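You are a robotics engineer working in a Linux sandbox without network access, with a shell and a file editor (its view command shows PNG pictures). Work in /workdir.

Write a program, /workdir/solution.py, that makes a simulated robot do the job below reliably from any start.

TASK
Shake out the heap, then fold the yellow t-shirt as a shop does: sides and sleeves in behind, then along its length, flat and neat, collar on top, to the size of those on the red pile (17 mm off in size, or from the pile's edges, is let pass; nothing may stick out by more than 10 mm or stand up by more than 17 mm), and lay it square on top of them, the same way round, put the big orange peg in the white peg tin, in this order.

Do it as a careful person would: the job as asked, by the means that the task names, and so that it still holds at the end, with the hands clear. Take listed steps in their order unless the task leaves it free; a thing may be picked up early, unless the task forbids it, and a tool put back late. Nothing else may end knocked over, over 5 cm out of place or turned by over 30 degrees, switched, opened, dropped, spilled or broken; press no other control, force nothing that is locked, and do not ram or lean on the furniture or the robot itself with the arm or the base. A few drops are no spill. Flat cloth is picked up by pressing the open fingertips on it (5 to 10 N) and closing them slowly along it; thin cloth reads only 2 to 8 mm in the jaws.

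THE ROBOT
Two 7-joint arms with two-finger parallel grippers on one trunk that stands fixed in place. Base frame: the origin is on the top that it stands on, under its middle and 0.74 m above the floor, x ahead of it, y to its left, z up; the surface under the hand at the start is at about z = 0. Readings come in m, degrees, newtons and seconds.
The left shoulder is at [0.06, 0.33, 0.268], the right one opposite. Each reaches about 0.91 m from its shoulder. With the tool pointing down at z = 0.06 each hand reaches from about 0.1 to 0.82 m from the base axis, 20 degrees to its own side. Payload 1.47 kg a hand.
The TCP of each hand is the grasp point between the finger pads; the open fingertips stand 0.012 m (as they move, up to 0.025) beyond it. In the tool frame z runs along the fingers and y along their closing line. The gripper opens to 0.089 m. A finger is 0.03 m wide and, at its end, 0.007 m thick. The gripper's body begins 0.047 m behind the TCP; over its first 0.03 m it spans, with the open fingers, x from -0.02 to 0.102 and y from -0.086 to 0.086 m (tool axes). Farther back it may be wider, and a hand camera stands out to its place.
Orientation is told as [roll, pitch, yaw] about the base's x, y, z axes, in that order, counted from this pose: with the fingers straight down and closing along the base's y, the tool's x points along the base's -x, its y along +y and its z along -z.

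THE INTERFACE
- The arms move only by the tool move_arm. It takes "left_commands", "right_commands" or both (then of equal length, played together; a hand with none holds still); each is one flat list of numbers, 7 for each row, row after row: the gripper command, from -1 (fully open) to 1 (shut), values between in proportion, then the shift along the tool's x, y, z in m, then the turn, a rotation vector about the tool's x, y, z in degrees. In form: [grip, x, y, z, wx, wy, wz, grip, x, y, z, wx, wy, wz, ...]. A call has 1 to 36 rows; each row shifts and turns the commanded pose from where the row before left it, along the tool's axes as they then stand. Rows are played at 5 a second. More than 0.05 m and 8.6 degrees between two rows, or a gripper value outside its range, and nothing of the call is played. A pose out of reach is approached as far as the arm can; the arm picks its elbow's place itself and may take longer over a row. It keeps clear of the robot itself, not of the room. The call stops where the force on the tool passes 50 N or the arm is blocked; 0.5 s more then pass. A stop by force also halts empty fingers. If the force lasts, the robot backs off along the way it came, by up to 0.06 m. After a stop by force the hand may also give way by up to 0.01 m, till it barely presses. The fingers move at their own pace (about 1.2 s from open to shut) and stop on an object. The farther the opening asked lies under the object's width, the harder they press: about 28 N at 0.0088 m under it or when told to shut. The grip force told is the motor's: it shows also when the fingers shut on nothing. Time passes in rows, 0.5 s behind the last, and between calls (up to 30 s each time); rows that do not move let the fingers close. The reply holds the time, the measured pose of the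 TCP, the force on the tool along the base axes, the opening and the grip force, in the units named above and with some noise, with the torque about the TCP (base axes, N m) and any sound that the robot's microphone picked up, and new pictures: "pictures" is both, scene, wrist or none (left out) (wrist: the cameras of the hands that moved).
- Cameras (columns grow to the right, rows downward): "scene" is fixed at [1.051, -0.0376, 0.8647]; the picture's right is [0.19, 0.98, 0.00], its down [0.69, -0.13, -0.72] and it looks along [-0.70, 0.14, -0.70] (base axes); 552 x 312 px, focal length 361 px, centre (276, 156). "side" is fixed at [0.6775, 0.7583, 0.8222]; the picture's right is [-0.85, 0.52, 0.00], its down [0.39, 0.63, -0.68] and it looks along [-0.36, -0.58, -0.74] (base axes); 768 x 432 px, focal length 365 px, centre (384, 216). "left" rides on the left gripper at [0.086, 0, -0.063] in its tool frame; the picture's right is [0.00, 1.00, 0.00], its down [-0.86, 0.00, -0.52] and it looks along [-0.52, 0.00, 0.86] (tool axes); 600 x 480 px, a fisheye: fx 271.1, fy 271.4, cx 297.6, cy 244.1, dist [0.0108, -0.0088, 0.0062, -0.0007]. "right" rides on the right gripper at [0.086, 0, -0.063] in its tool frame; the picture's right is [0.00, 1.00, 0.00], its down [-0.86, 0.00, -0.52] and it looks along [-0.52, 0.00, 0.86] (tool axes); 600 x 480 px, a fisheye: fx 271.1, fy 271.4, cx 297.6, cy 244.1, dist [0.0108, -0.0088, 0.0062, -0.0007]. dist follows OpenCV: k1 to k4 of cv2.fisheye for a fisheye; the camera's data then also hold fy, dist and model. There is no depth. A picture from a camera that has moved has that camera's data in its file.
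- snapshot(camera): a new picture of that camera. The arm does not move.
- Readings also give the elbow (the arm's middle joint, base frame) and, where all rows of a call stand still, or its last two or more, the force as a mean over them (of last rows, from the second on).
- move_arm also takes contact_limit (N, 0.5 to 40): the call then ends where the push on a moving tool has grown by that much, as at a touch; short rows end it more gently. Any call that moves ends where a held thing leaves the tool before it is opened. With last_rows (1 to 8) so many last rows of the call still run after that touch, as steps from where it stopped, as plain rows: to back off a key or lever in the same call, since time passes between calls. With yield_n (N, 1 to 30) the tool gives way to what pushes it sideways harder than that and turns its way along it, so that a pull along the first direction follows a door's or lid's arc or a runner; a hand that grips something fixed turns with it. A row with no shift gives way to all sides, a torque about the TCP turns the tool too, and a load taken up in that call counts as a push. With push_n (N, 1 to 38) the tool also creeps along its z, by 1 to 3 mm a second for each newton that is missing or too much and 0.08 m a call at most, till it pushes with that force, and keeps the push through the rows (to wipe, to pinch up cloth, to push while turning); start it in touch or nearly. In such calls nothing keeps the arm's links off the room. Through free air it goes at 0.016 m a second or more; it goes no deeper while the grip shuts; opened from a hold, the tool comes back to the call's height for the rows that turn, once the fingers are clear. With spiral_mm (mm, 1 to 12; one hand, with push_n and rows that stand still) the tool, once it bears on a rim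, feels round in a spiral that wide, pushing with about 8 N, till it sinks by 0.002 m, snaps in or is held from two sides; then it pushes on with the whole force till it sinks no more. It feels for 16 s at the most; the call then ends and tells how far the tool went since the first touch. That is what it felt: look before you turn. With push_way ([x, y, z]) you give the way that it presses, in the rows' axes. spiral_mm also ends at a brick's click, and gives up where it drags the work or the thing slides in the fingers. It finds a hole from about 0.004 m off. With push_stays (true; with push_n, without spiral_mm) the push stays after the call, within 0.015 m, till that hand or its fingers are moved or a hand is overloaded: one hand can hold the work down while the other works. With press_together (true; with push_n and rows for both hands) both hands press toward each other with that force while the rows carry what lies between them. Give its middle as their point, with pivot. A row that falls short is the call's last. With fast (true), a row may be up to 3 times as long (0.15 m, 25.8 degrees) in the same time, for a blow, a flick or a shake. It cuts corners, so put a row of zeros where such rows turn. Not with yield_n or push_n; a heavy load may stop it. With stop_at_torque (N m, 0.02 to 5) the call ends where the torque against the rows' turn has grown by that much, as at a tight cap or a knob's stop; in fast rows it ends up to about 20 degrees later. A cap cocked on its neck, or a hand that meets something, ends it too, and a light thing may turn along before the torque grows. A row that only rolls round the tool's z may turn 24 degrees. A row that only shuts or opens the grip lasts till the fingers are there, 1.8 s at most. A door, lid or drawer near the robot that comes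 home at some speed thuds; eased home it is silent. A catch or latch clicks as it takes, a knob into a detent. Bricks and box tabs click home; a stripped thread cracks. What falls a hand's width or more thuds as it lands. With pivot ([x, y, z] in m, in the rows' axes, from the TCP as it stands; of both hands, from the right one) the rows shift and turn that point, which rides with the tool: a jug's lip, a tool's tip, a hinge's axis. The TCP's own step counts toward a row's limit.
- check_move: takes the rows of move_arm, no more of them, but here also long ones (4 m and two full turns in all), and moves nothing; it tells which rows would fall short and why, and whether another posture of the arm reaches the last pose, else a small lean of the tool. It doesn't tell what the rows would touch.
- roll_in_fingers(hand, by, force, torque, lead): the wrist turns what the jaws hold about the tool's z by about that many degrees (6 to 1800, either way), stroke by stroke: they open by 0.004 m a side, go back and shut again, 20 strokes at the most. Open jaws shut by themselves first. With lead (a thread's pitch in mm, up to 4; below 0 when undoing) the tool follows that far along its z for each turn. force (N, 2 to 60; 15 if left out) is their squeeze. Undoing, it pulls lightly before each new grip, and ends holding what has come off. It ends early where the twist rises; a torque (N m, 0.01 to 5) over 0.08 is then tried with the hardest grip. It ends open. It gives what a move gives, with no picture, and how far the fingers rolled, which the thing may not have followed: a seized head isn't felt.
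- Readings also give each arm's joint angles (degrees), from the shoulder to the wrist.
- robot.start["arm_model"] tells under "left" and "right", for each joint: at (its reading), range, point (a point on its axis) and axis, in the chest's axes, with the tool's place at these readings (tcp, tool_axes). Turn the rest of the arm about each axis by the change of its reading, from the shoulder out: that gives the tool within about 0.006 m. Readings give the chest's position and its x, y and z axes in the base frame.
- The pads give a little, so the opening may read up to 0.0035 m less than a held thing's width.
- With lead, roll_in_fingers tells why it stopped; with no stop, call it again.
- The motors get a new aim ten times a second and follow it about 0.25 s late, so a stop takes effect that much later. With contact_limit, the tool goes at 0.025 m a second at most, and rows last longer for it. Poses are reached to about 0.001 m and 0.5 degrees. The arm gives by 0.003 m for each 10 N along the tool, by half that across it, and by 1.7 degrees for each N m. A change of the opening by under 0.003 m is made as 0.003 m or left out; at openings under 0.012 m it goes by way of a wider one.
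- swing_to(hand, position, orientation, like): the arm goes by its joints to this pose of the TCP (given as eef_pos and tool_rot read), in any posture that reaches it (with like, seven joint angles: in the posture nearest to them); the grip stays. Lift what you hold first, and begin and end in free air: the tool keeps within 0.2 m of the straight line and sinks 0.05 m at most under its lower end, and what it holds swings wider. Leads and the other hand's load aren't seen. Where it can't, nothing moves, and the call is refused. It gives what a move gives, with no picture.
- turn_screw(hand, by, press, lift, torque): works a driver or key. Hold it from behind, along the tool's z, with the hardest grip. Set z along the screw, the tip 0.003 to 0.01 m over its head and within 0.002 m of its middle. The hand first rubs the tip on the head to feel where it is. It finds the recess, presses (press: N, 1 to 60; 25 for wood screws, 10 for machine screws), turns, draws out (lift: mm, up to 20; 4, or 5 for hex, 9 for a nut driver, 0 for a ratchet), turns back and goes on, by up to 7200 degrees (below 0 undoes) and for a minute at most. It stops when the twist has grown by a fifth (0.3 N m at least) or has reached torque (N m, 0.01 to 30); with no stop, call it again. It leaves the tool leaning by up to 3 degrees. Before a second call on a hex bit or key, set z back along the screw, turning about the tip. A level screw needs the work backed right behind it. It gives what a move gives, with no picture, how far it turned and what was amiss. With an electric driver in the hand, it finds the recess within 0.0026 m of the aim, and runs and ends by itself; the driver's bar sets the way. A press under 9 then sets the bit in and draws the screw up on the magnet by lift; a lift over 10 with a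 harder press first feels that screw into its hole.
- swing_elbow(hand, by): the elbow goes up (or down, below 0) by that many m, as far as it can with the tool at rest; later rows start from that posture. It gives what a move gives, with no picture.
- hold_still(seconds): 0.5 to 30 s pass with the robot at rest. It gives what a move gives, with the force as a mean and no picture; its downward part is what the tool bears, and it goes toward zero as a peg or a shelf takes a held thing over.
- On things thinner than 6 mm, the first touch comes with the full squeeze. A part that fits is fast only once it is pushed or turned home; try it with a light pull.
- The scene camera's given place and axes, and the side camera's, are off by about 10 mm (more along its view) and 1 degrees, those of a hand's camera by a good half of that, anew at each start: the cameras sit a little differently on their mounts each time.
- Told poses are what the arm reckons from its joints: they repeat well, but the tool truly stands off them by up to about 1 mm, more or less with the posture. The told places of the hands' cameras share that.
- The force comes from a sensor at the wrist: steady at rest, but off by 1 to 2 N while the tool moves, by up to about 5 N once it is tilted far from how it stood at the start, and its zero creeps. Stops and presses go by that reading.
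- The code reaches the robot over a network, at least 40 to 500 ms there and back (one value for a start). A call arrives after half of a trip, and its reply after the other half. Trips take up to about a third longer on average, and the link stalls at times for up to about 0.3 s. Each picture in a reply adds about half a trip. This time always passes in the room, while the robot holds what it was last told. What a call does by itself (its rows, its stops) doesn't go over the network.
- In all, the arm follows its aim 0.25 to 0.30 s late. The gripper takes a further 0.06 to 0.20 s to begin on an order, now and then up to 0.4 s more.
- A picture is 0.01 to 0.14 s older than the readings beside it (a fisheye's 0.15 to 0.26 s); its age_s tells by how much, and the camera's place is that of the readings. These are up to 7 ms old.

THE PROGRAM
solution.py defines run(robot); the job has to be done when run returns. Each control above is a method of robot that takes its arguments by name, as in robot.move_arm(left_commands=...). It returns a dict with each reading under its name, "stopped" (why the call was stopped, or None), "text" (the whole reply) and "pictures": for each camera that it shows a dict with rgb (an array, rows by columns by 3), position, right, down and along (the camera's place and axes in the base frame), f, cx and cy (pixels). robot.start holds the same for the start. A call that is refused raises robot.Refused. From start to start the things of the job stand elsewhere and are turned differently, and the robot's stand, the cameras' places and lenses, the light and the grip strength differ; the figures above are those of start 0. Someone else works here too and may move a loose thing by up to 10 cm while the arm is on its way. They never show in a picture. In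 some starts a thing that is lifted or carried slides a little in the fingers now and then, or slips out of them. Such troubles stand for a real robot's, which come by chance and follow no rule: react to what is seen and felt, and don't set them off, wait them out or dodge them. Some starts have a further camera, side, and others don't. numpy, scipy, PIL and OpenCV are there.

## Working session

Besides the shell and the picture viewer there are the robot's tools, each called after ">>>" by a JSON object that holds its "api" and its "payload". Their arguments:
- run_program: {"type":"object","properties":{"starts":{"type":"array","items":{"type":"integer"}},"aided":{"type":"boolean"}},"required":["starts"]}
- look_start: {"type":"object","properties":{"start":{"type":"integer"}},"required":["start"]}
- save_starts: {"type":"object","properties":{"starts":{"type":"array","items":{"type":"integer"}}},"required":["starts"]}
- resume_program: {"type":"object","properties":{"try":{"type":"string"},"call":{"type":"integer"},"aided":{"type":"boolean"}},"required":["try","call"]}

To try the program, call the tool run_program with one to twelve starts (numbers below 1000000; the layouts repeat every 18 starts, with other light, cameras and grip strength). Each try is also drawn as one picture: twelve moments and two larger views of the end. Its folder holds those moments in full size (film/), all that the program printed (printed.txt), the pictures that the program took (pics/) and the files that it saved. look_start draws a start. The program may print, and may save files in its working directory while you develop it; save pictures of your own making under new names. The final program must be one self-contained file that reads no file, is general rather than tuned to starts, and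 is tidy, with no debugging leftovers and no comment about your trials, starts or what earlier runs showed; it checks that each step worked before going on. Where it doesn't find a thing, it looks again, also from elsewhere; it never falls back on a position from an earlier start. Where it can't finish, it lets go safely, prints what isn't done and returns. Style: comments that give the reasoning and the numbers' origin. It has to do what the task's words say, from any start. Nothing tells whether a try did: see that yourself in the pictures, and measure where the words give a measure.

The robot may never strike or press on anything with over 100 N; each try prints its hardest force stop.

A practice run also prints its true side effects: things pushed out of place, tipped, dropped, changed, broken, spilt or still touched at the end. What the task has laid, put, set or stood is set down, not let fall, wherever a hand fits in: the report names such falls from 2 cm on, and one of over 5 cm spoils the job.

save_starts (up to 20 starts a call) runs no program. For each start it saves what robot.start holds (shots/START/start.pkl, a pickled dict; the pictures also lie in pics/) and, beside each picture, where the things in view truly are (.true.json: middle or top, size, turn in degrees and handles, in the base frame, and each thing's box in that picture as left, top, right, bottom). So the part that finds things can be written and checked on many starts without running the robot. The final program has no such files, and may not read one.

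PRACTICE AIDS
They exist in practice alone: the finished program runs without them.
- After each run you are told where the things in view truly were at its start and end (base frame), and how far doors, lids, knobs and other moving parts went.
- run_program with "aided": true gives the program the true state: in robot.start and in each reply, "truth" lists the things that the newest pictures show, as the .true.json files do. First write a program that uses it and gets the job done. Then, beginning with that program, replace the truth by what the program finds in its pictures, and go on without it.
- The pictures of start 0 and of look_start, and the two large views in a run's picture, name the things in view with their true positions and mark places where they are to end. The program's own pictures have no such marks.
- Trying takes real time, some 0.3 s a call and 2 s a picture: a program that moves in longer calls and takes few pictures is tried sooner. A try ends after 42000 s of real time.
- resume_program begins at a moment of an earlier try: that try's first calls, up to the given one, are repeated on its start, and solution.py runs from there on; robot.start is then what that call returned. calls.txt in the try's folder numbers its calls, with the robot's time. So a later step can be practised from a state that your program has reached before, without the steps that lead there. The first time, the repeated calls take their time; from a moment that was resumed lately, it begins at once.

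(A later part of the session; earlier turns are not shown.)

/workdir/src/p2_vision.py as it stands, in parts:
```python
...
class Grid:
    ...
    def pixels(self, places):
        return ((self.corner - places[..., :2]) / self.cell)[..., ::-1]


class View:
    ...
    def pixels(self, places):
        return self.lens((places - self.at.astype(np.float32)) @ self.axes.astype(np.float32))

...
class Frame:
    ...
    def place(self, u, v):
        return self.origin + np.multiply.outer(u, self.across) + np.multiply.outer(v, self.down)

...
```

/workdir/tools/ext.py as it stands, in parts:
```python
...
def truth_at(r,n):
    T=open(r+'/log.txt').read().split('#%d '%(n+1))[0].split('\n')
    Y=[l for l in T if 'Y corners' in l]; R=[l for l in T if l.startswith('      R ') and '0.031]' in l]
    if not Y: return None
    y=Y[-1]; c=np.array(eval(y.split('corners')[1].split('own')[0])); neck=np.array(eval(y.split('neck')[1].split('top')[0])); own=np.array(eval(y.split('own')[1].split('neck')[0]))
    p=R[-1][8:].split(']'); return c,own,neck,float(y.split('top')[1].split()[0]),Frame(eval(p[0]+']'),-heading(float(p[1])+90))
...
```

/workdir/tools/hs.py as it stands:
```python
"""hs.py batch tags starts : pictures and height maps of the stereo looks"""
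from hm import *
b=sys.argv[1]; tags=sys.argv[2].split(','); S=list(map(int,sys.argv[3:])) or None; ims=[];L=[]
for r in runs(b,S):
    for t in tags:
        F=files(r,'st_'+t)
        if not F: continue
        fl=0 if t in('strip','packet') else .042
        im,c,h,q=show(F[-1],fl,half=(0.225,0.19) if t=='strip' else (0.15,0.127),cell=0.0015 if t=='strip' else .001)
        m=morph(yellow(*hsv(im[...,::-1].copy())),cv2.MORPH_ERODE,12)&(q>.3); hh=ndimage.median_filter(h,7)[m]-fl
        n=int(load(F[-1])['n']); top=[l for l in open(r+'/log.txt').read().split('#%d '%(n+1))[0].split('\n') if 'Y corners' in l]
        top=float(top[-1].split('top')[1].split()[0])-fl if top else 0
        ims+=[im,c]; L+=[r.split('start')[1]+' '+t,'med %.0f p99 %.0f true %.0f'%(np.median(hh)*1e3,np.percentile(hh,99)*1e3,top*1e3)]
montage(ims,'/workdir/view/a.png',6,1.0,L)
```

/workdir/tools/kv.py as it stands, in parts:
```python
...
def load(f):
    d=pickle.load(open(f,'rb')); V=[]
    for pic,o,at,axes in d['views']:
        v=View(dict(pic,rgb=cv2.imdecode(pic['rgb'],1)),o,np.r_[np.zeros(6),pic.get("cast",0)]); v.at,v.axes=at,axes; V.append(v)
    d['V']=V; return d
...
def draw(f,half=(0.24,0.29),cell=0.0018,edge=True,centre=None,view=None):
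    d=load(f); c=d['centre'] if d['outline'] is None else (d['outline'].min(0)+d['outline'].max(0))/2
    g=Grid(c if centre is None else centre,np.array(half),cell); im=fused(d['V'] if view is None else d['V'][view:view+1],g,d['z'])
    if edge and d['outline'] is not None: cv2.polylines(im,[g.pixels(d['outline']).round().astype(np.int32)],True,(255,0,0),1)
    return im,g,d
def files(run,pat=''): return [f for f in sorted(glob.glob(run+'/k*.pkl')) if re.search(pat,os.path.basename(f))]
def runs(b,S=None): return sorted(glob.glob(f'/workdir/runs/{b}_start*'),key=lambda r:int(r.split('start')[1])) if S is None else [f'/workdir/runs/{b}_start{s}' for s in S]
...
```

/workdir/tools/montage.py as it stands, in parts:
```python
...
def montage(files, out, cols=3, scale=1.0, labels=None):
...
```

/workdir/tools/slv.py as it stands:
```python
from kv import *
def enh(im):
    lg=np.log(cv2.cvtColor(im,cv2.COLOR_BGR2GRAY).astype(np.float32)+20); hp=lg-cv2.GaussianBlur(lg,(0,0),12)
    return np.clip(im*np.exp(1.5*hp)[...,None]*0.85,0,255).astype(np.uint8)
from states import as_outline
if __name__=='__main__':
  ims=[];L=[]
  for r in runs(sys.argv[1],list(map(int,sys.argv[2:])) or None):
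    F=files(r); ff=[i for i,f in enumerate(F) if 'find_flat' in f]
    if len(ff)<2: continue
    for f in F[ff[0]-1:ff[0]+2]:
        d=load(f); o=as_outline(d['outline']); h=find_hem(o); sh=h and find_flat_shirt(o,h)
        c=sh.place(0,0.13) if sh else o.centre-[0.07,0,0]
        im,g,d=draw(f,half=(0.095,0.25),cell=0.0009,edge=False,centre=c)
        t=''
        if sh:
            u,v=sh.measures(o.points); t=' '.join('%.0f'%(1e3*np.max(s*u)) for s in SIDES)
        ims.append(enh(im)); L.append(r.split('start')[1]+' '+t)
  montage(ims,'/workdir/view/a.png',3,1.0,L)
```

View /workdir/view/a.png

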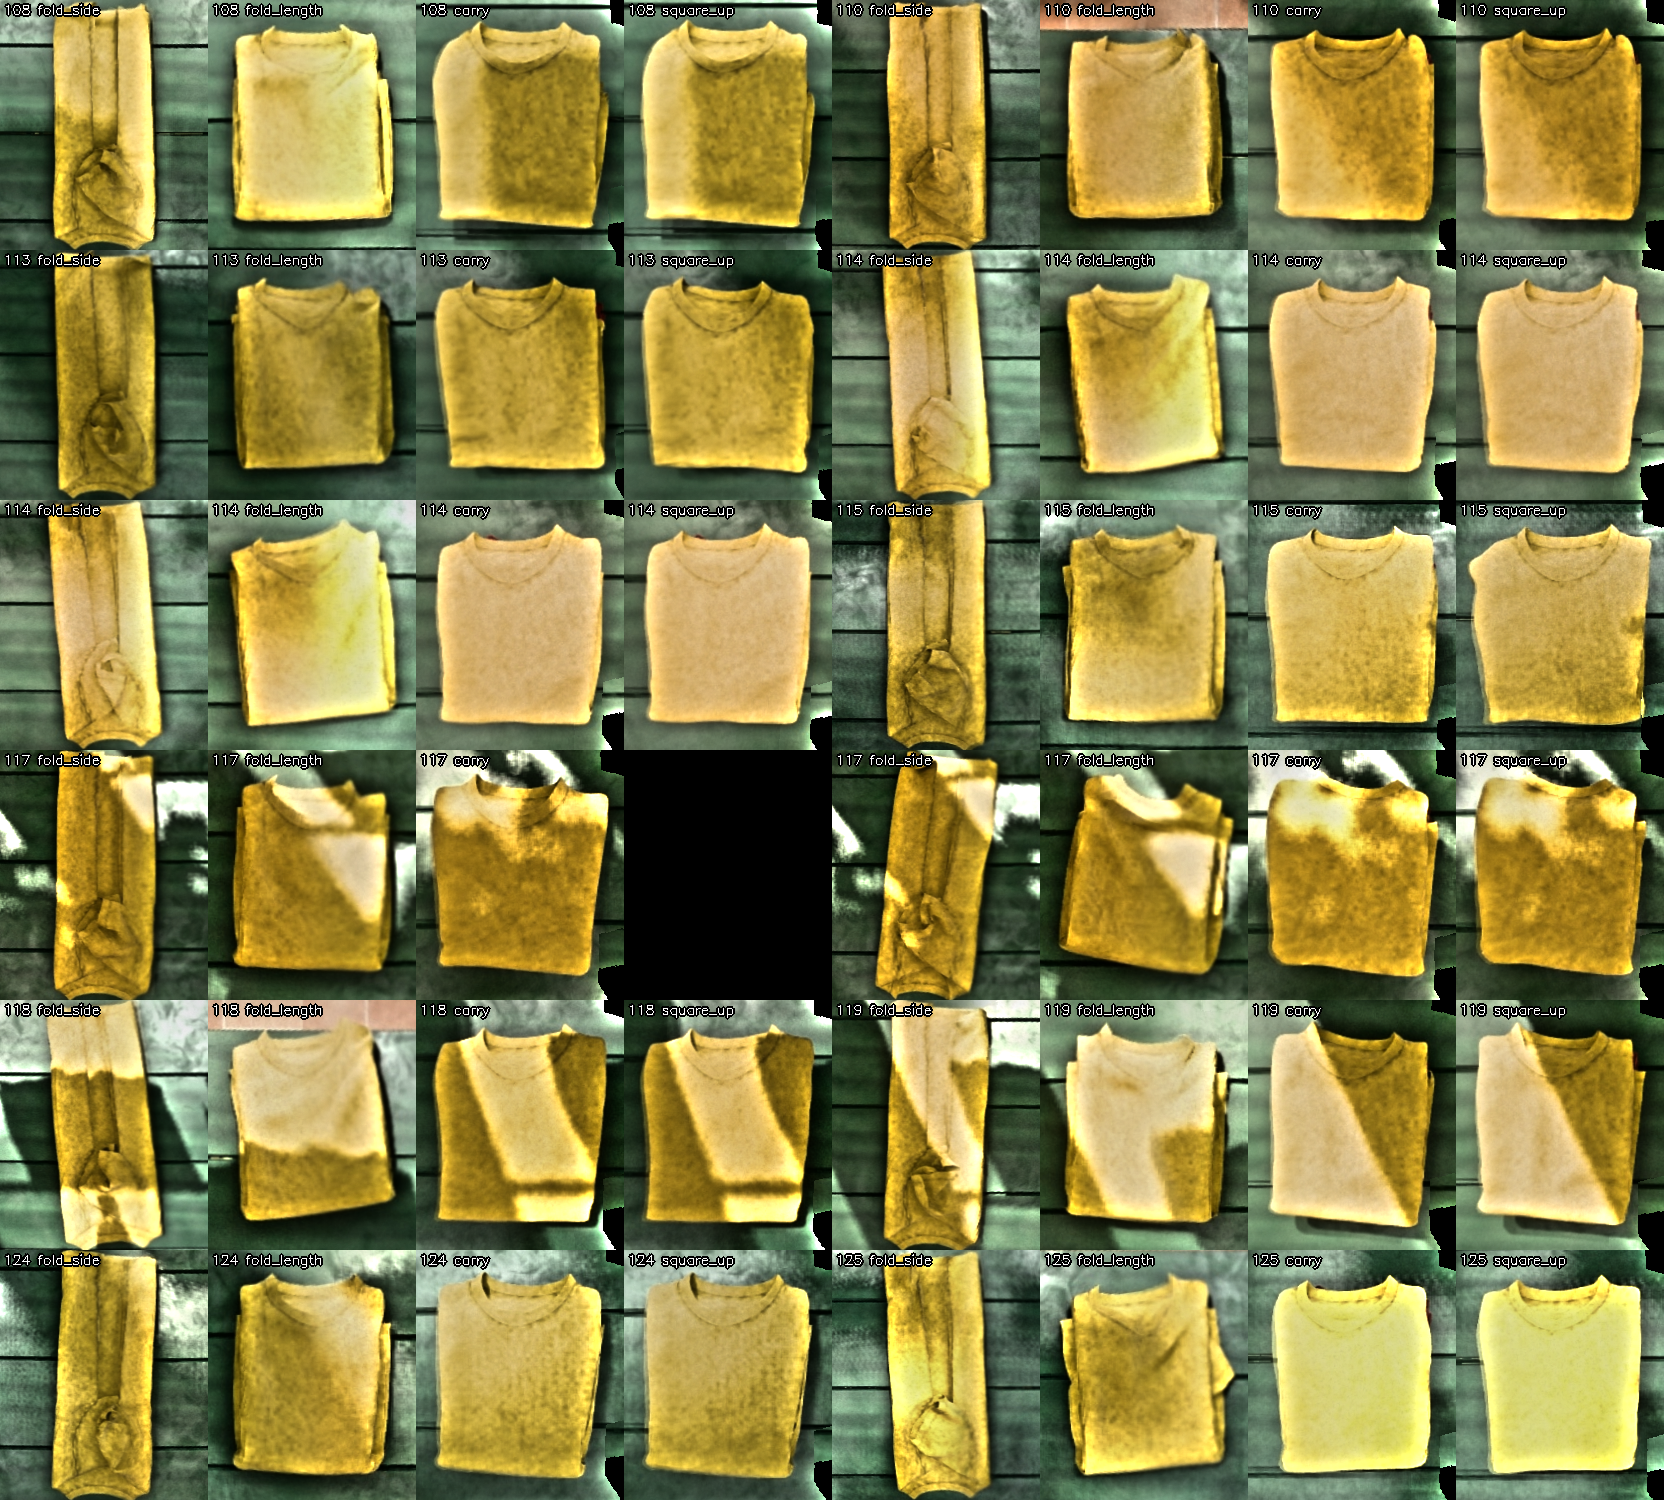

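```bash
cd /workdir; python3 - <<'E'
import json,glob
for s in (0,5,200,212):
    f=sorted(glob.glob(f'shots/{s}/**/*scene*.true.json',recursive=True))[0]
    d=json.load(open(f))
    T=d.get('things',d) if isinstance(d,dict) else d
    for t in T:
        if 'shirt' in t['name']: print(s,json.dumps(t)[:600])
    if isinstance(d,dict): print({k:v for k,v in d.items() if k!='things'})
E
grep -h "Y corners" runs/023_start118/log.txt | sed -n 12,26p | cut -c1-330; cat tools/ext.py
```

```text
0 {"name": "yellow t-shirt", "centre": [0.572, 0.541, 0.032], "corners": [[0.634, 0.43, 0.008], [0.676, 0.51, 0.002], [0.489, 0.631, 0.004], [0.466, 0.579, 0.004]], "top_z": 0.111, "own_corners": [[0.494, 0.527, 0.001], [0.565, 0.544, 0.001], [0.633, 0.45, 0.001], [0.508, 0.611, 0.001]], "lies_open": 0.2, "neck": [0.658, 0.529, 0.005], "box": [405, 196, 473, 253]}
0 {"name": "folded red t-shirt", "centre": [0.24, 0.526, 0.031], "size": [0.189, 0.229, 0.021], "yaw": -110.0, "tilt": 0, "foot_top_z": [0.021, 0.042]}
0 {"name": "folded red t-shirt", "centre": [0.236, 0.533, 0.01], "size": [0.189, 0.229, 0.021], "yaw": -112.0, "tilt": 0, "foot_top_z": [0.0, 0.021]}
{'time_s': 0.0}
5 {"name": "yellow t-shirt", "centre": [0.596, 0.315, 0.032], "corners": [[0.653, 0.201, 0.008], [0.699, 0.279, 0.002], [0.518, 0.409, 0.003], [0.492, 0.358, 0.004]], "top_z": 0.111, "own_corners": [[0.518, 0.305, 0.001], [0.589, 0.318, 0.001], [0.653, 0.221, 0.001], [0.536, 0.388, 0.001]], "lies_open": 0.21, "neck": [0.682, 0.299, 0.005], "box": [394, 158, 456, 227]}
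{'time_s': 0.0}
200 {"name": "yellow t-shirt", "centre": [0.523, 0.472, 0.032], "corners": [[0.548, 0.348, 0.008], [0.612, 0.411, 0.002], [0.471, 0.583, 0.003], [0.433, 0.541, 0.004]], "top_z": 0.111, "own_corners": [[0.444, 0.482, 0.001], [0.517, 0.477, 0.001], [0.553, 0.366, 0.001], [0.483, 0.558, 0.001]], "lies_open": 0.21, "neck": [0.601, 0.435, 0.005], "box": [383, 177, 449, 233]}
200 {"name": "folded red t-shirt", "centre": [0.206, 0.546, 0.031], "size": [0.189, 0.229, 0.021], "yaw": -82.0, "tilt": 0, "foot_top_z": [0.021, 0.042], "box": [350, 97, 423, 151]}
{'time_s': 0.0}
212 {"name": "yellow t-shirt", "centre": [0.526, 0.562, 0.032], "corners": [[0.572, 0.444, 0.008], [0.625, 0.517, 0.002], [0.457, 0.663, 0.003], [0.426, 0.615, 0.004]], "top_z": 0.111, "own_corners": [[0.447, 0.559, 0.001], [0.519, 0.566, 0.001], [0.574, 0.463, 0.001], [0.472, 0.64, 0.001]], "lies_open": 0.21, "neck": [0.61, 0.538, 0.005], "box": [488, 173, 496, 186]}
{'time_s': 0.0}
      Y corners [[0.207, -0.082, 0.011], [0.565, -0.056, 0.01], [0.565, 0.263, 0.002], [0.2, 0.278, 0.029]] own [[0.565, 0.263, 0.002], [0.572, -0.049, 0.01], [0.267, -0.067, 0.008], [0.243, 0.3, 0.001]] neck [0.149, 0.096, 0.002] top 0.031 open 0.93
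      Y corners [[0.534, -0.013, 0.009], [0.575, 0.296, 0.002], [0.227, 0.39, 0.011], [0.194, -0.027, 0.009]] own [[0.575, 0.296, 0.002], [0.534, -0.013, 0.009], [0.224, -0.041, 0.008], [0.27, 0.4, 0.001]] neck [0.142, 0.193, 0.002] top 0.022 open 0.98
      Y corners [[0.216, -0.129, 0.008], [0.556, -0.033, 0.009], [0.526, 0.274, 0.002], [0.189, 0.308, 0.008]] own [[0.526, 0.274, 0.002], [0.556, -0.033, 0.009], [0.249, -0.139, 0.001], [0.205, 0.326, 0.01]] neck [0.128, 0.079, 0.002] top 0.02 open 0.98
      Y corners [[0.225, -0.136, 0.006], [0.556, -0.033, 0.009], [0.538, 0.201, 0.011], [0.13, 0.169, 0.008]] own [[0.535, 0.169, 0.016], [0.556, -0.033, 0.009], [0.249, -0.138, 0.001], [0.233, 0.045, 0.011]] neck [0.128, 0.081, 0.002] top 0.031 open 0.75
      Y corners [[0.142, -0.008, 0.008], [0.558, 0.042, 0.008], [0.539, 0.205, 0.012], [0.13, 0.166, 0.008]] own [[0.543, 0.144, 0.011], [0.539, 0.108, 0.016], [0.228, 0.129, 0.011], [0.234, 0.044, 0.009]] neck [0.128, 0.078, 0.002] top 0.036 open 0.51
      Y corners [[0.38, 0.018, 0.012], [0.582, 0.041, 0.02], [0.56, 0.206, 0.006], [0.359, 0.195, 0.023]] own [[0.541, 0.144, 0.009], [0.539, 0.106, 0.009], [0.483, 0.137, 0.02], [0.499, 0.072, 0.014]] neck [0.577, 0.122, 0.002] top 0.034 open 0.26
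      Y corners [[0.38, 0.018, 0.012], [0.582, 0.041, 0.02], [0.56, 0.206, 0.006], [0.359, 0.195, 0.023]] own [[0.541, 0.144, 0.009], [0.539, 0.106, 0.009], [0.483, 0.137, 0.02], [0.499, 0.072, 0.014]] neck [0.577, 0.122, 0.002] top 0.034 open 0.26
      Y corners [[0.38, 0.018, 0.012], [0.582, 0.041, 0.02], [0.56, 0.206, 0.006], [0.359, 0.195, 0.023]] own [[0.541, 0.144, 0.009], [0.539, 0.106, 0.009], [0.483, 0.137, 0.02], [0.499, 0.072, 0.014]] neck [0.577, 0.122, 0.002] top 0.034 open 0.26
      Y corners [[0.38, 0.018, 0.012], [0.582, 0.041, 0.02], [0.56, 0.206, 0.006], [0.359, 0.195, 0.023]] own [[0.541, 0.144, 0.009], [0.539, 0.106, 0.009], [0.483, 0.137, 0.02], [0.499, 0.072, 0.014]] neck [0.577, 0.122, 0.002] top 0.034 open 0.26
      Y corners [[0.38, 0.018, 0.012], [0.582, 0.041, 0.02], [0.56, 0.206, 0.006], [0.359, 0.195, 0.023]] own [[0.541, 0.144, 0.009], [0.539, 0.106, 0.009], [0.483, 0.137, 0.02], [0.499, 0.072, 0.014]] neck [0.577, 0.122, 0.002] top 0.034 open 0.26
      Y corners [[0.38, 0.018, 0.012], [0.582, 0.041, 0.02], [0.56, 0.206, 0.006], [0.359, 0.195, 0.023]] own [[0.541, 0.144, 0.009], [0.539, 0.106, 0.009], [0.483, 0.137, 0.02], [0.499, 0.072, 0.014]] neck [0.577, 0.122, 0.002] top 0.034 open 0.26
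      Y corners [[0.38, 0.018, 0.012], [0.582, 0.041, 0.02], [0.56, 0.206, 0.006], [0.359, 0.195, 0.023]] own [[0.541, 0.144, 0.009], [0.539, 0.106, 0.009], [0.483, 0.137, 0.02], [0.499, 0.072, 0.014]] neck [0.577, 0.122, 0.002] top 0.034 open 0.26
      Y corners [[0.38, 0.018, 0.012], [0.582, 0.041, 0.02], [0.56, 0.206, 0.006], [0.359, 0.195, 0.023]] own [[0.541, 0.144, 0.009], [0.539, 0.106, 0.009], [0.483, 0.137, 0.02], [0.499, 0.072, 0.014]] neck [0.577, 0.122, 0.002] top 0.034 open 0.26
      Y corners [[0.38, 0.018, 0.012], [0.582, 0.041, 0.02], [0.56, 0.206, 0.006], [0.359, 0.195, 0.023]] own [[0.541, 0.144, 0.009], [0.539, 0.106, 0.009], [0.483, 0.137, 0.02], [0.499, 0.072, 0.014]] neck [0.577, 0.122, 0.002] top 0.034 open 0.26
      Y corners [[0.38, 0.018, 0.012], [0.582, 0.041, 0.02], [0.56, 0.206, 0.006], [0.359, 0.195, 0.023]] own [[0.541, 0.144, 0.009], [0.539, 0.106, 0.009], [0.483, 0.137, 0.02], [0.499, 0.072, 0.014]] neck [0.577, 0.122, 0.002] top 0.034 open 0.26
"""ext.py batch : extents of the stacked shirt in the true pile's frame"""
from kv import *
def truth_at(r,n):
    T=open(r+'/log.txt').read().split('#%d '%(n+1))[0].split('\n')
    Y=[l for l in T if 'Y corners' in l]; R=[l for l in T if l.startswith('      R ') and '0.031]' in l]
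    if not Y: return None
    y=Y[-1]; c=np.array(eval(y.split('corners')[1].split('own')[0])); neck=np.array(eval(y.split('neck')[1].split('top')[0])); own=np.array(eval(y.split('own')[1].split('neck')[0]))
    p=R[-1][8:].split(']'); return c,own,neck,float(y.split('top')[1].split()[0]),Frame(eval(p[0]+']'),-heading(float(p[1])+90))
if __name__=='__main__':
  ims=[];L=[]
  for r in runs(sys.argv[1]):
    for f in files(r,'_carry'):
        d=load(f); t=truth_at(r,d['n'])
        if t is None: continue
        c,own,neck,top,P=t; u,v=P.measures(d['outline']); cu,cv=P.measures(flat(c))
        print(r.split('start')[1].rjust(3),'beyond pile (mm): u',np.round([-u.min()*1e3-94.5,u.max()*1e3-94.5]),'collar',round(-v.min()*1e3-114.5),'fold',round(v.max()*1e3-114.5),' true corners u',(cu*1e3).round(),'v',(cv*1e3).round(),'neck',(np.array(P.measures(flat(neck)))*1e3).round(),'top',round((top-.042)*1e3))
        im,g,_=draw(f,half=(.15,.127),cell=.001,centre=P.origin)
        cv2.polylines(im,[g.pixels(P.place(np.array([-1,1,1,-1])*.0945,np.array([-1,-1,1,1])*.1145)).round().astype(np.int32)],True,(0,0,255),1)
        for p in c: cv2.circle(im,tuple(g.pixels(p).round().astype(int)),2,(0,0,0),-1)
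        for p in own: cv2.circle(im,tuple(g.pixels(p).round().astype(int)),2,(255,0,255),-1)
        ims.append(im); L.append(r.split('start')[1])
  montage(ims,'/workdir/view/a.png',6,1.0,L)
```

```bash
cd /workdir; grep -n -i "pat\b\|def pat\|press\|smooth_out\|flatten\|stroke" exp/*.py old/*/p3_job.py | cut -c1-200 | head -30; sed -n '/def free_sleeves/,/def fold_side/p' old/src_024pre/p3_job.py; cd tools; python3 hs.py 023 stack
```

```text
exp/e017.py:1:SCENE = {'fold_side', 'fold_length', 'stack', 'double_back', 'pat'}
exp/e017.py:29:    p = j.pat(p, PILE_TOP); say('patted', p)
exp/e020.py:34:    p = j.pat(p, PILE_TOP); say('patted', p); stereo(j, 'pat', p.centre, 0.06)
old/src_020/p3_job.py:155:        with contextlib.suppress(Setback):
old/src_020/p3_job.py:163:            with contextlib.suppress(Setback):
old/src_020/p3_job.py:405:    def pat(self, packet, floor):
old/src_022/p3_job.py:194:        with contextlib.suppress(Setback):
old/src_022/p3_job.py:202:        with contextlib.suppress(Setback):
old/src_022/p3_job.py:206:            with contextlib.suppress(Setback):
old/src_023/p3_job.py:196:        with contextlib.suppress(Setback):
old/src_023/p3_job.py:204:        with contextlib.suppress(Setback):
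old/src_023/p3_job.py:208:            with contextlib.suppress(Setback):
old/src_023/p3_job.py:523:            # Its height is not known, so the fingers feel for it, and shut while they press.
old/src_024pre/p3_job.py:196:        with contextlib.suppress(Setback):
old/src_024pre/p3_job.py:204:        with contextlib.suppress(Setback):
old/src_024pre/p3_job.py:208:            with contextlib.suppress(Setback):
old/src_024pre/p3_job.py:523:            # Its height is not known, so the fingers feel for it, and shut while they press.
old/src_026/p3_job.py:201:        with contextlib.suppress(Setback):
old/src_026/p3_job.py:209:        with contextlib.suppress(Setback):
old/src_026/p3_job.py:213:            with contextlib.suppress(Setback):
old/src_026/p3_job.py:370:        # The pinch has pressed the first sleeve's tuck too tight for it to roll out by itself.
old/src_026/p3_job.py:552:            # Its height is not known, so the fingers feel for it, and shut while they press.
    def free_sleeves(self, shirt, outline):
        """Drags the shirt to one side and back: the sleeve that trails rolls out from under itself."""
        for side in (self.roomy_side, -self.roomy_side):
            # Pulled by a sleeve, the shirt creeps toward its collar; pulling a little the other way offsets that.
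            outward = side * LEFTWARD
            move = self.take(self.alone(BOTH[side < 0]), self.sleeve(shirt, outline, side), -outward, 0,
                             heights=SIDE_HEIGHTS)
            move.by((outward + heading(0) / 4) * SLEEVE_DRAG + UP * 0.004, step=0.02).release(outward).play()
            self.last_seen["shirt"] = outline.centre + outward * SLEEVE_DRAG * 0.8
            shirt, outline = self.find_flat()
        return shirt, outline

    # ----- folding -----

    def fold_side(self, shirt, outline, side, line):
```

View /workdir/view/a.png

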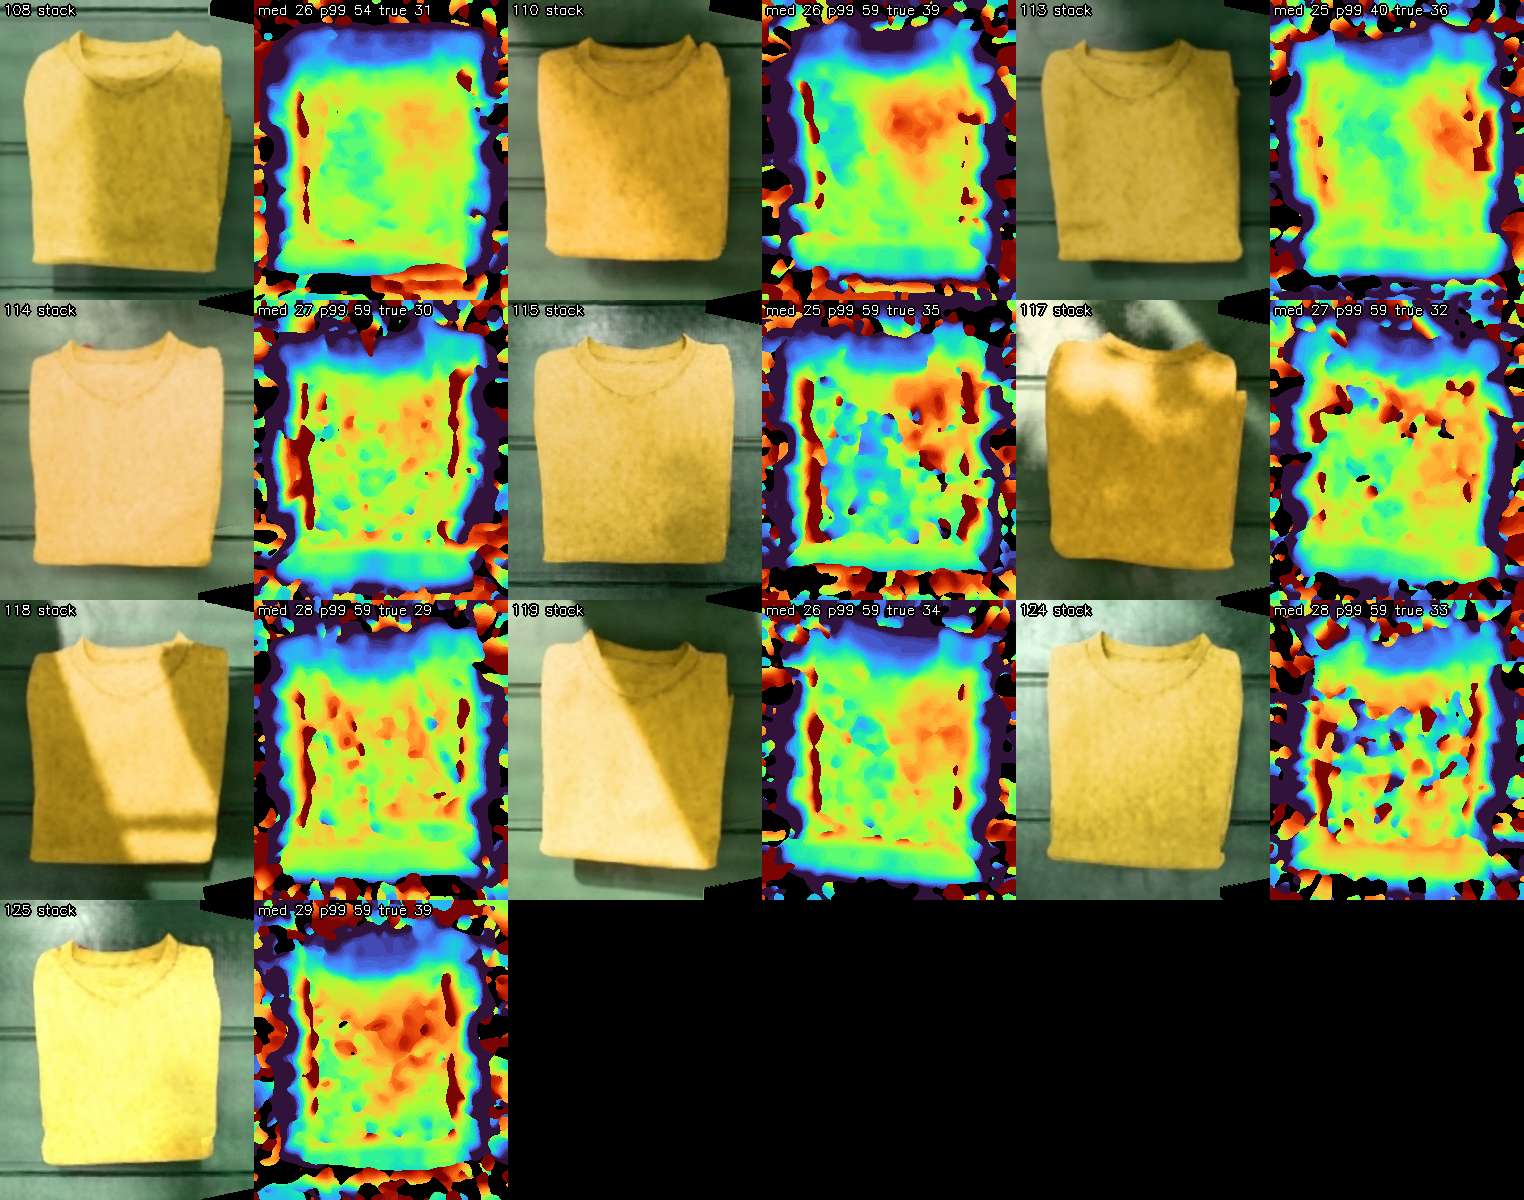

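```bash
cd /workdir/tools; cat > t1.py <<'E'
from slv import *
ims=[];L=[]
for b,s in (('022',12),('022',13),('026',210),('026',211),('026',119),('023',119)):
    r=f'/workdir/runs/{b}_start{s}'; F=files(r)
    for i,f in enumerate(F):
        if 'fold_length' not in f: continue
        G=[g for g in F[:i] if 'fold_side' in g][-1:]+[f]
        for k,g in enumerate(G):
            im=draw(g,half=(0.24,0.14),cell=0.0011,edge=False)[0]; ims.append(enh(im)); L.append(f'{b} {s} '+os.path.basename(g)[4:-4])
montage(ims,'/workdir/view/a.png',8,1.0,L)
E
python3 t1.py; for r in 022_start12 022_start13 026_start210 026_start211; do echo $r; grep -A2 "fold_length" ../runs/$r/log.txt | grep -v "^--" | grep -v KEEP | cut -c1-150 | head -24; done
```

```text
022_start12
#78 move_ fold_length/take t=207.3 (+3.2) real 24 
      l [ 0.19  -0.084  0.026] yaw 86 lean [  2. -20.] F [0.6, -0.1, -0.1] o 0.0447 q [27, 9, 41, 154, -11, 0, 163]
      r [ 0.188 -0.235  0.025] yaw -92 lean [  2. -20.] F [0.6, 0.0, 0.5] o 0.0447 q [30, -34, 34, 177, 7, 48, 143]
#79 move_ fold_length/take t=210.0 (+2.7) real 215 
      l [ 0.208 -0.084  0.014] yaw 86 lean [  6. -20.] F [0.2, -0.6, 0.2] o 0.0025 q [62, 10, 9, 154, 9, -5, 148]
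      r [ 0.206 -0.234  0.014] yaw -92 lean [  6. -20.] F [0.3, 0.0, 1.2] o 0.0035 q [32, -28, 28, 178, -6, 40, 152]
#80 move_ fold_and_stack/fold_length t=213.7 (+3.7) real 198 
      l [ 0.504 -0.093  0.137] yaw 87 lean [-8. -6.] F [0.2, -0.3, 0.1] o 0.0025 q [36, 33, 5, 82, 8, 67, 124]
      r [ 0.499 -0.244  0.134] yaw -92 lean [-8. -6.] F [0.3, 0.5, 0.3] o 0.0035 q [13, 8, 0, 118, -5, 64, 108]
#81 move_ fold_and_stack/fold_length t=217.1 (+3.4) real 100 
      l [ 0.643 -0.095  0.097] yaw 86 lean [-1. -9.] F [0.0, -0.1, 0.1] o 0.0345 q [32, 58, 3, 48, 6, 70, 118]
      r [ 0.636 -0.248  0.096] yaw -92 lean [-15.   0.] F [0.5, 0.3, 0.3] o 0.0345 q [7, 42, 0, 73, 2, 80, 98]
   PACKET [ 0.526 -0.17 ] collar az -1.8  0.181 x 0.224 out 0.005
SAY folded 0.181 x 0.224 out 0.005 t 219
022_start13
#80 move_ fold_length/take t=218.1 (+3.2) real 20 
      l [ 0.181 -0.087  0.025] yaw 85 lean [  3. -20.] F [0.6, 0.8, -1.2] o 0.0452 q [37, 8, 33, 154, -10, -1, 164]
      r [ 0.183 -0.237  0.025] yaw -90 lean [  3. -20.] F [-0.1, -0.3, -0.4] o 0.0456 q [34, -35, 30, 178, 5, 49, 144]
#81 move_ fold_length/take t=221.2 (+3.1) real 225 
      l [ 0.198 -0.087  0.013] yaw 85 lean [  7. -20.] F [0.4, 0.2, -1.6] o 0.0029 q [74, 10, -2, 154, 3, -5, 154]
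      r [ 0.2   -0.237  0.013] yaw -90 lean [  7. -20.] F [0.0, 0.3, -0.3] o 0.0032 q [36, -29, 25, 179, -7, 41, 152]
#82 move_ fold_and_stack/fold_length t=224.9 (+3.7) real 153 
      l [ 0.503 -0.087  0.14 ] yaw 85 lean [-8. -6.] F [-0.2, -0.3, 0.0] o 0.0029 q [44, 32, -6, 84, 14, 67, 118]
      r [ 0.5   -0.236  0.139] yaw -90 lean [-8. -6.] F [0.1, 0.4, -0.2] o 0.0032 q [18, 8, -4, 117, -4, 64, 106]
#83 move_ fold_and_stack/fold_length t=228.4 (+3.5) real 105 
      l [ 0.643 -0.086  0.097] yaw 85 lean [-2. -9.] F [0.6, 0.7, -0.1] o 0.0348 q [35, 57, -6, 49, 15, 71, 113]
      r [ 0.64  -0.236  0.098] yaw -90 lean [-15.  -0.] F [0.0, 0.1, -0.2] o 0.0352 q [11, 43, -4, 71, 5, 81, 96]
   PACKET [ 0.527 -0.158] collar az -0.5  0.186 x 0.228 out 0.004
SAY folded 0.186 x 0.228 out 0.004 t 232
026_start210
#75 move_ fold_length/take t=210.1 (+2.8) real 23 
      l [ 0.195 -0.117  0.017] yaw 86 lean [  1. -25.] F [0.1, -0.4, 0.2] o 0.0456 q [50, 16, 31, 143, 67, -5, 96]
      r [ 0.192 -0.269  0.016] yaw -93 lean [  2. -25.] F [0.8, -0.3, 1.2] o 0.0452 q [28, -30, 31, 179, -2, 47, 147]
#76 move_ fold_length/take t=212.3 (+2.2) real 96 
      l [ 0.214 -0.117  0.015] yaw 86 lean [  5. -25.] F [0.2, -0.6, 1.0] o 0.0036 q [46, 19, 36, 142, 71, -12, 90]
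      r [ 0.21  -0.269  0.014] yaw -93 lean [  6. -26.] F [0.5, -0.2, 1.2] o 0.0032 q [28, -28, 28, 179, -11, 44, 153]
#77 move_ fold_and_stack/fold_length t=216.3 (+4.0) real 194 
      l [ 0.511 -0.132  0.138] yaw 86 lean [-8. -7.] F [0.0, -0.6, 0.1] o 0.0036 q [54, 41, -20, 71, 25, 73, 117]
      r [ 0.5   -0.283  0.135] yaw -93 lean [-8. -8.] F [0.1, 0.2, 0.3] o 0.0032 q [10, 7, -1, 119, -7, 64, 105]
#78 move_ fold_and_stack/fold_length t=219.7 (+3.4) real 106 
      l [ 0.649 -0.139  0.098] yaw 86 lean [  3. -13.] F [0.0, -0.1, 0.4] o 0.0344 q [43, 61, -17, 45, 26, 66, 113]
      r [ 0.637 -0.291  0.097] yaw -93 lean [-15.   1.] F [-0.2, -0.1, 0.2] o 0.0352 q [4, 41, -2, 75, 3, 79, 95]
   PACKET [ 0.54  -0.197] collar az -2.7  0.179 x 0.232 out 0.002
SAY folded 0.179 x 0.232 out 0.002 t 223
#235 move_ fold_length/take t=597.0 (+2.8) real 15 
      l [ 0.18  -0.127  0.017] yaw 84 lean [  3. -25.] F [-0.2, -0.1, -0.1] o 0.0452 q [54, 16, 26, 148, 32, -9, 129]
      r [ 0.201 -0.278  0.016] yaw -88 lean [  4. -25.] F [0.6, -0.7, 1.5] o 0.0452 q [29, -31, 26, 180, -8, 46, 144]
#236 move_ fold_length/take t=599.3 (+2.3) real 56 
      l [ 0.198 -0.126  0.015] yaw 84 lean [  8. -25.] F [0.1, -0.4, 1.1] o 0.0028 q [64, 16, 16, 148, 36, -12, 126]
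      r [ 0.22  -0.276  0.014] yaw -88 lean [  8. -25.] F [-0.2, -0.3, 1.1] o 0.0024 q [26, -29, 27, 180, -15, 41, 149]
#237 move_ fold_and_stack/fold_length t=602.9 (+3.6) real 78 
      l [ 0.486 -0.115  0.154] yaw 84 lean [-7. -9.] F [-0.1, -0.1, -0.4] o 0.0024 q [60, 32, -24, 85, 26, 67, 112]
      r [ 0.485 -0.266  0.143] yaw -88 lean [-7. -9.] F [-0.1, -0.4, 0.3] o 0.0024 q [14, 4, -2, 122, -8, 64, 104]
#238 move_ fold_and_stack/fold_length t=606.4 (+3.5) real 56 
026_start211
#78 move_ fold_length/take t=217.4 (+3.3) real 44 
      l [ 0.191 -0.105  0.016] yaw 86 lean [  3. -20.] F [0.3, 0.1, -0.2] o 0.0451 q [56, 12, 17, 150, 11, 0, 148]
      r [ 0.201 -0.253  0.015] yaw -90 lean [  3. -20.] F [-0.1, 0.1, 0.2] o 0.0445 q [35, -31, 18, 180, -9, 43, 147]
#79 move_ fold_length/take t=220.2 (+2.8) real 136 
      l [ 0.209 -0.105  0.015] yaw 86 lean [  7. -20.] F [0.3, 0.1, -0.2] o 0.0016 q [73, 12, 0, 150, 8, -4, 151]
      r [ 0.22  -0.253  0.013] yaw -90 lean [  7. -20.] F [0.1, 0.1, -0.1] o 0.0051 q [31, -29, 21, 180, -14, 38, 150]
#80 move_ fold_and_stack/fold_length t=223.8 (+3.6) real 111 
      l [ 0.511 -0.105  0.137] yaw 86 lean [-8. -6.] F [-0.3, 0.1, -0.4] o 0.0016 q [47, 36, -10, 77, 16, 70, 119]
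      r [ 0.508 -0.251  0.132] yaw -90 lean [-8. -7.] F [-0.1, 0.3, -0.4] o 0.0048 q [18, 10, -6, 116, -4, 64, 104]
#81 move_ fold_and_stack/fold_length t=227.3 (+3.5) real 100 
      l [ 0.652 -0.103  0.095] yaw 86 lean [ -0. -11.] F [0.3, 0.0, -0.1] o 0.0346 q [37, 60, -8, 46, 18, 70, 113]
      r [ 0.642 -0.251  0.097] yaw -90 lean [-15.   0.] F [0.2, 0.0, -0.1] o 0.0349 q [10, 44, -5, 70, 5, 82, 94]
   PACKET [ 0.533 -0.167] collar az 1.5  0.187 x 0.229 out 0.018
SAY folded 0.187 x 0.229 out 0.018 t 231
```

View /workdir/view/a.png

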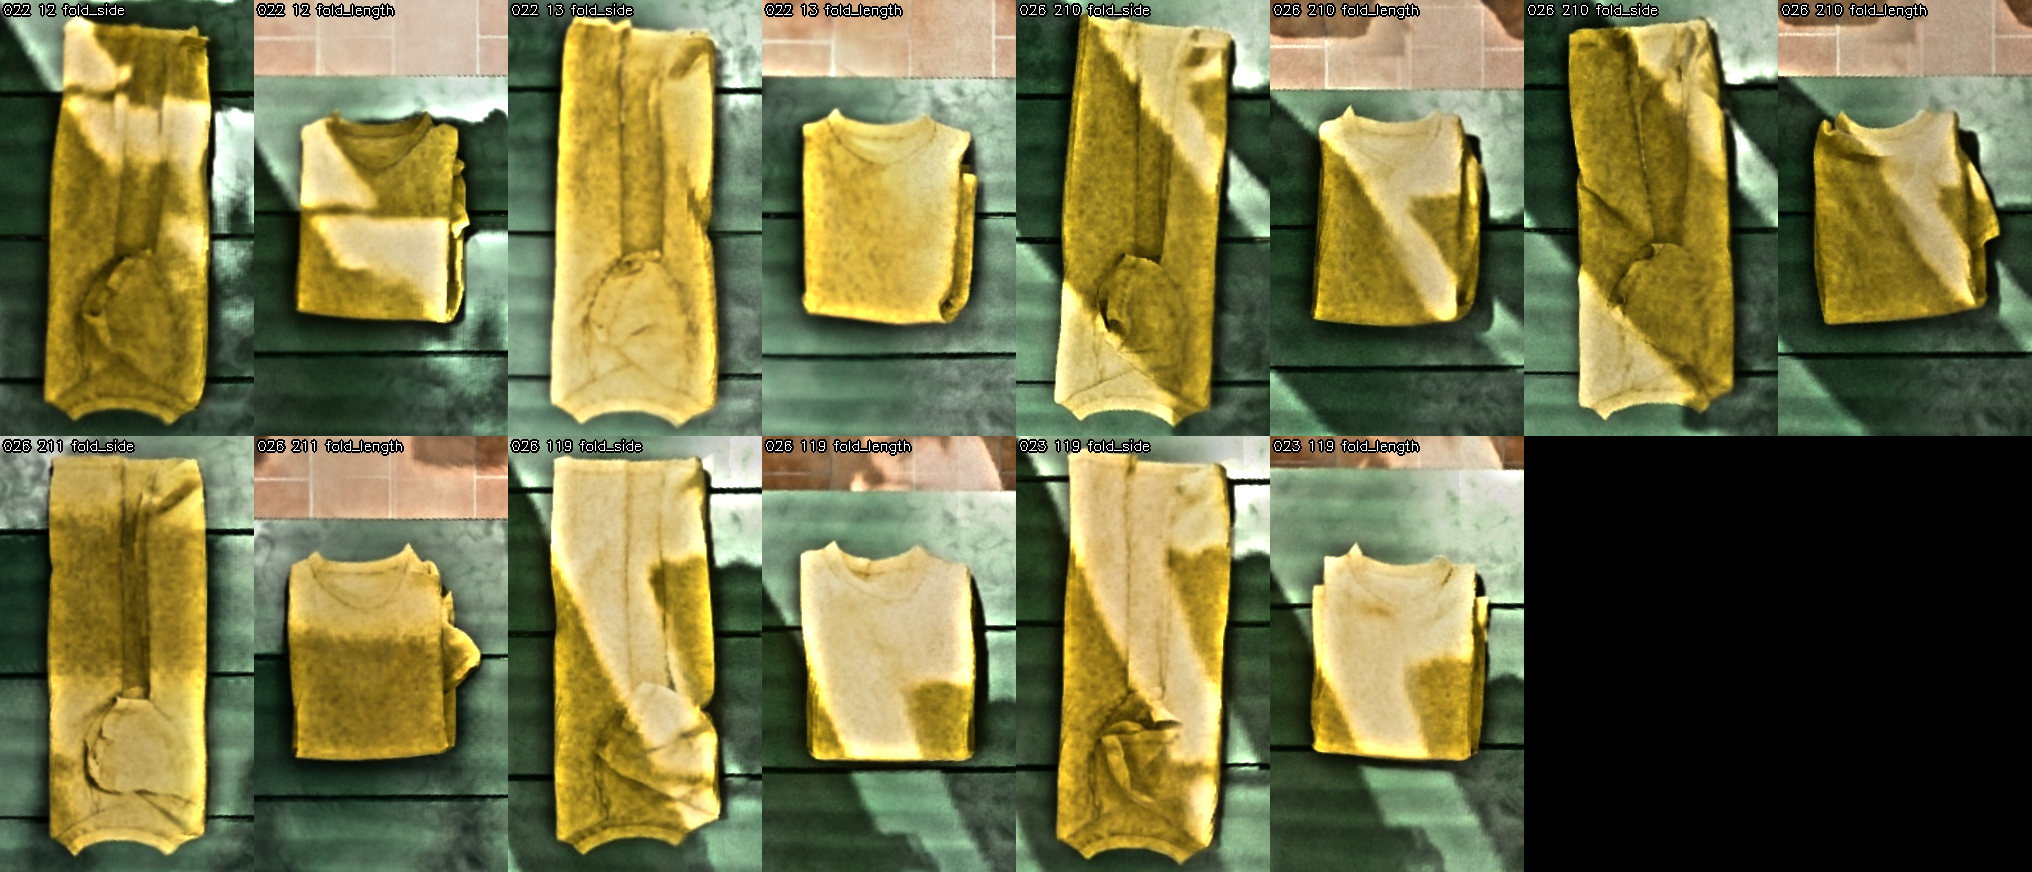

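```bash
cd /workdir/tools; cat > sq.py <<'E'
"""sq.py batch [starts]: laid / squared with outline and the true pile"""
from ext import *
from slv import enh
ims=[];L=[]
for r in runs(sys.argv[1],list(map(int,sys.argv[2:])) or None):
    for f in files(r,'_carry|square_up'):
        d=load(f); t=truth_at(r,d['n'])
        if d['outline'] is None: continue
        im,g,_=draw(f,half=(.145,.125),cell=.001,edge=False); im=enh(im)
        cv2.polylines(im,[g.pixels(d['outline']).round().astype(np.int32)],True,(255,0,0),1)
        if t is not None:
            c,own,neck,top,P=t
            cv2.polylines(im,[g.pixels(P.place(np.array([-1,1,1,-1])*.0945,np.array([-1,-1,1,1])*.1145)).round().astype(np.int32)],True,(0,0,255),1)
        ims.append(im); L.append(r.split('start')[1]+' '+os.path.basename(f)[1:-4])
montage(ims,'/workdir/view/a.png',8,1.0,L)
E
python3 sq.py 026
```

```text
(no output)
```

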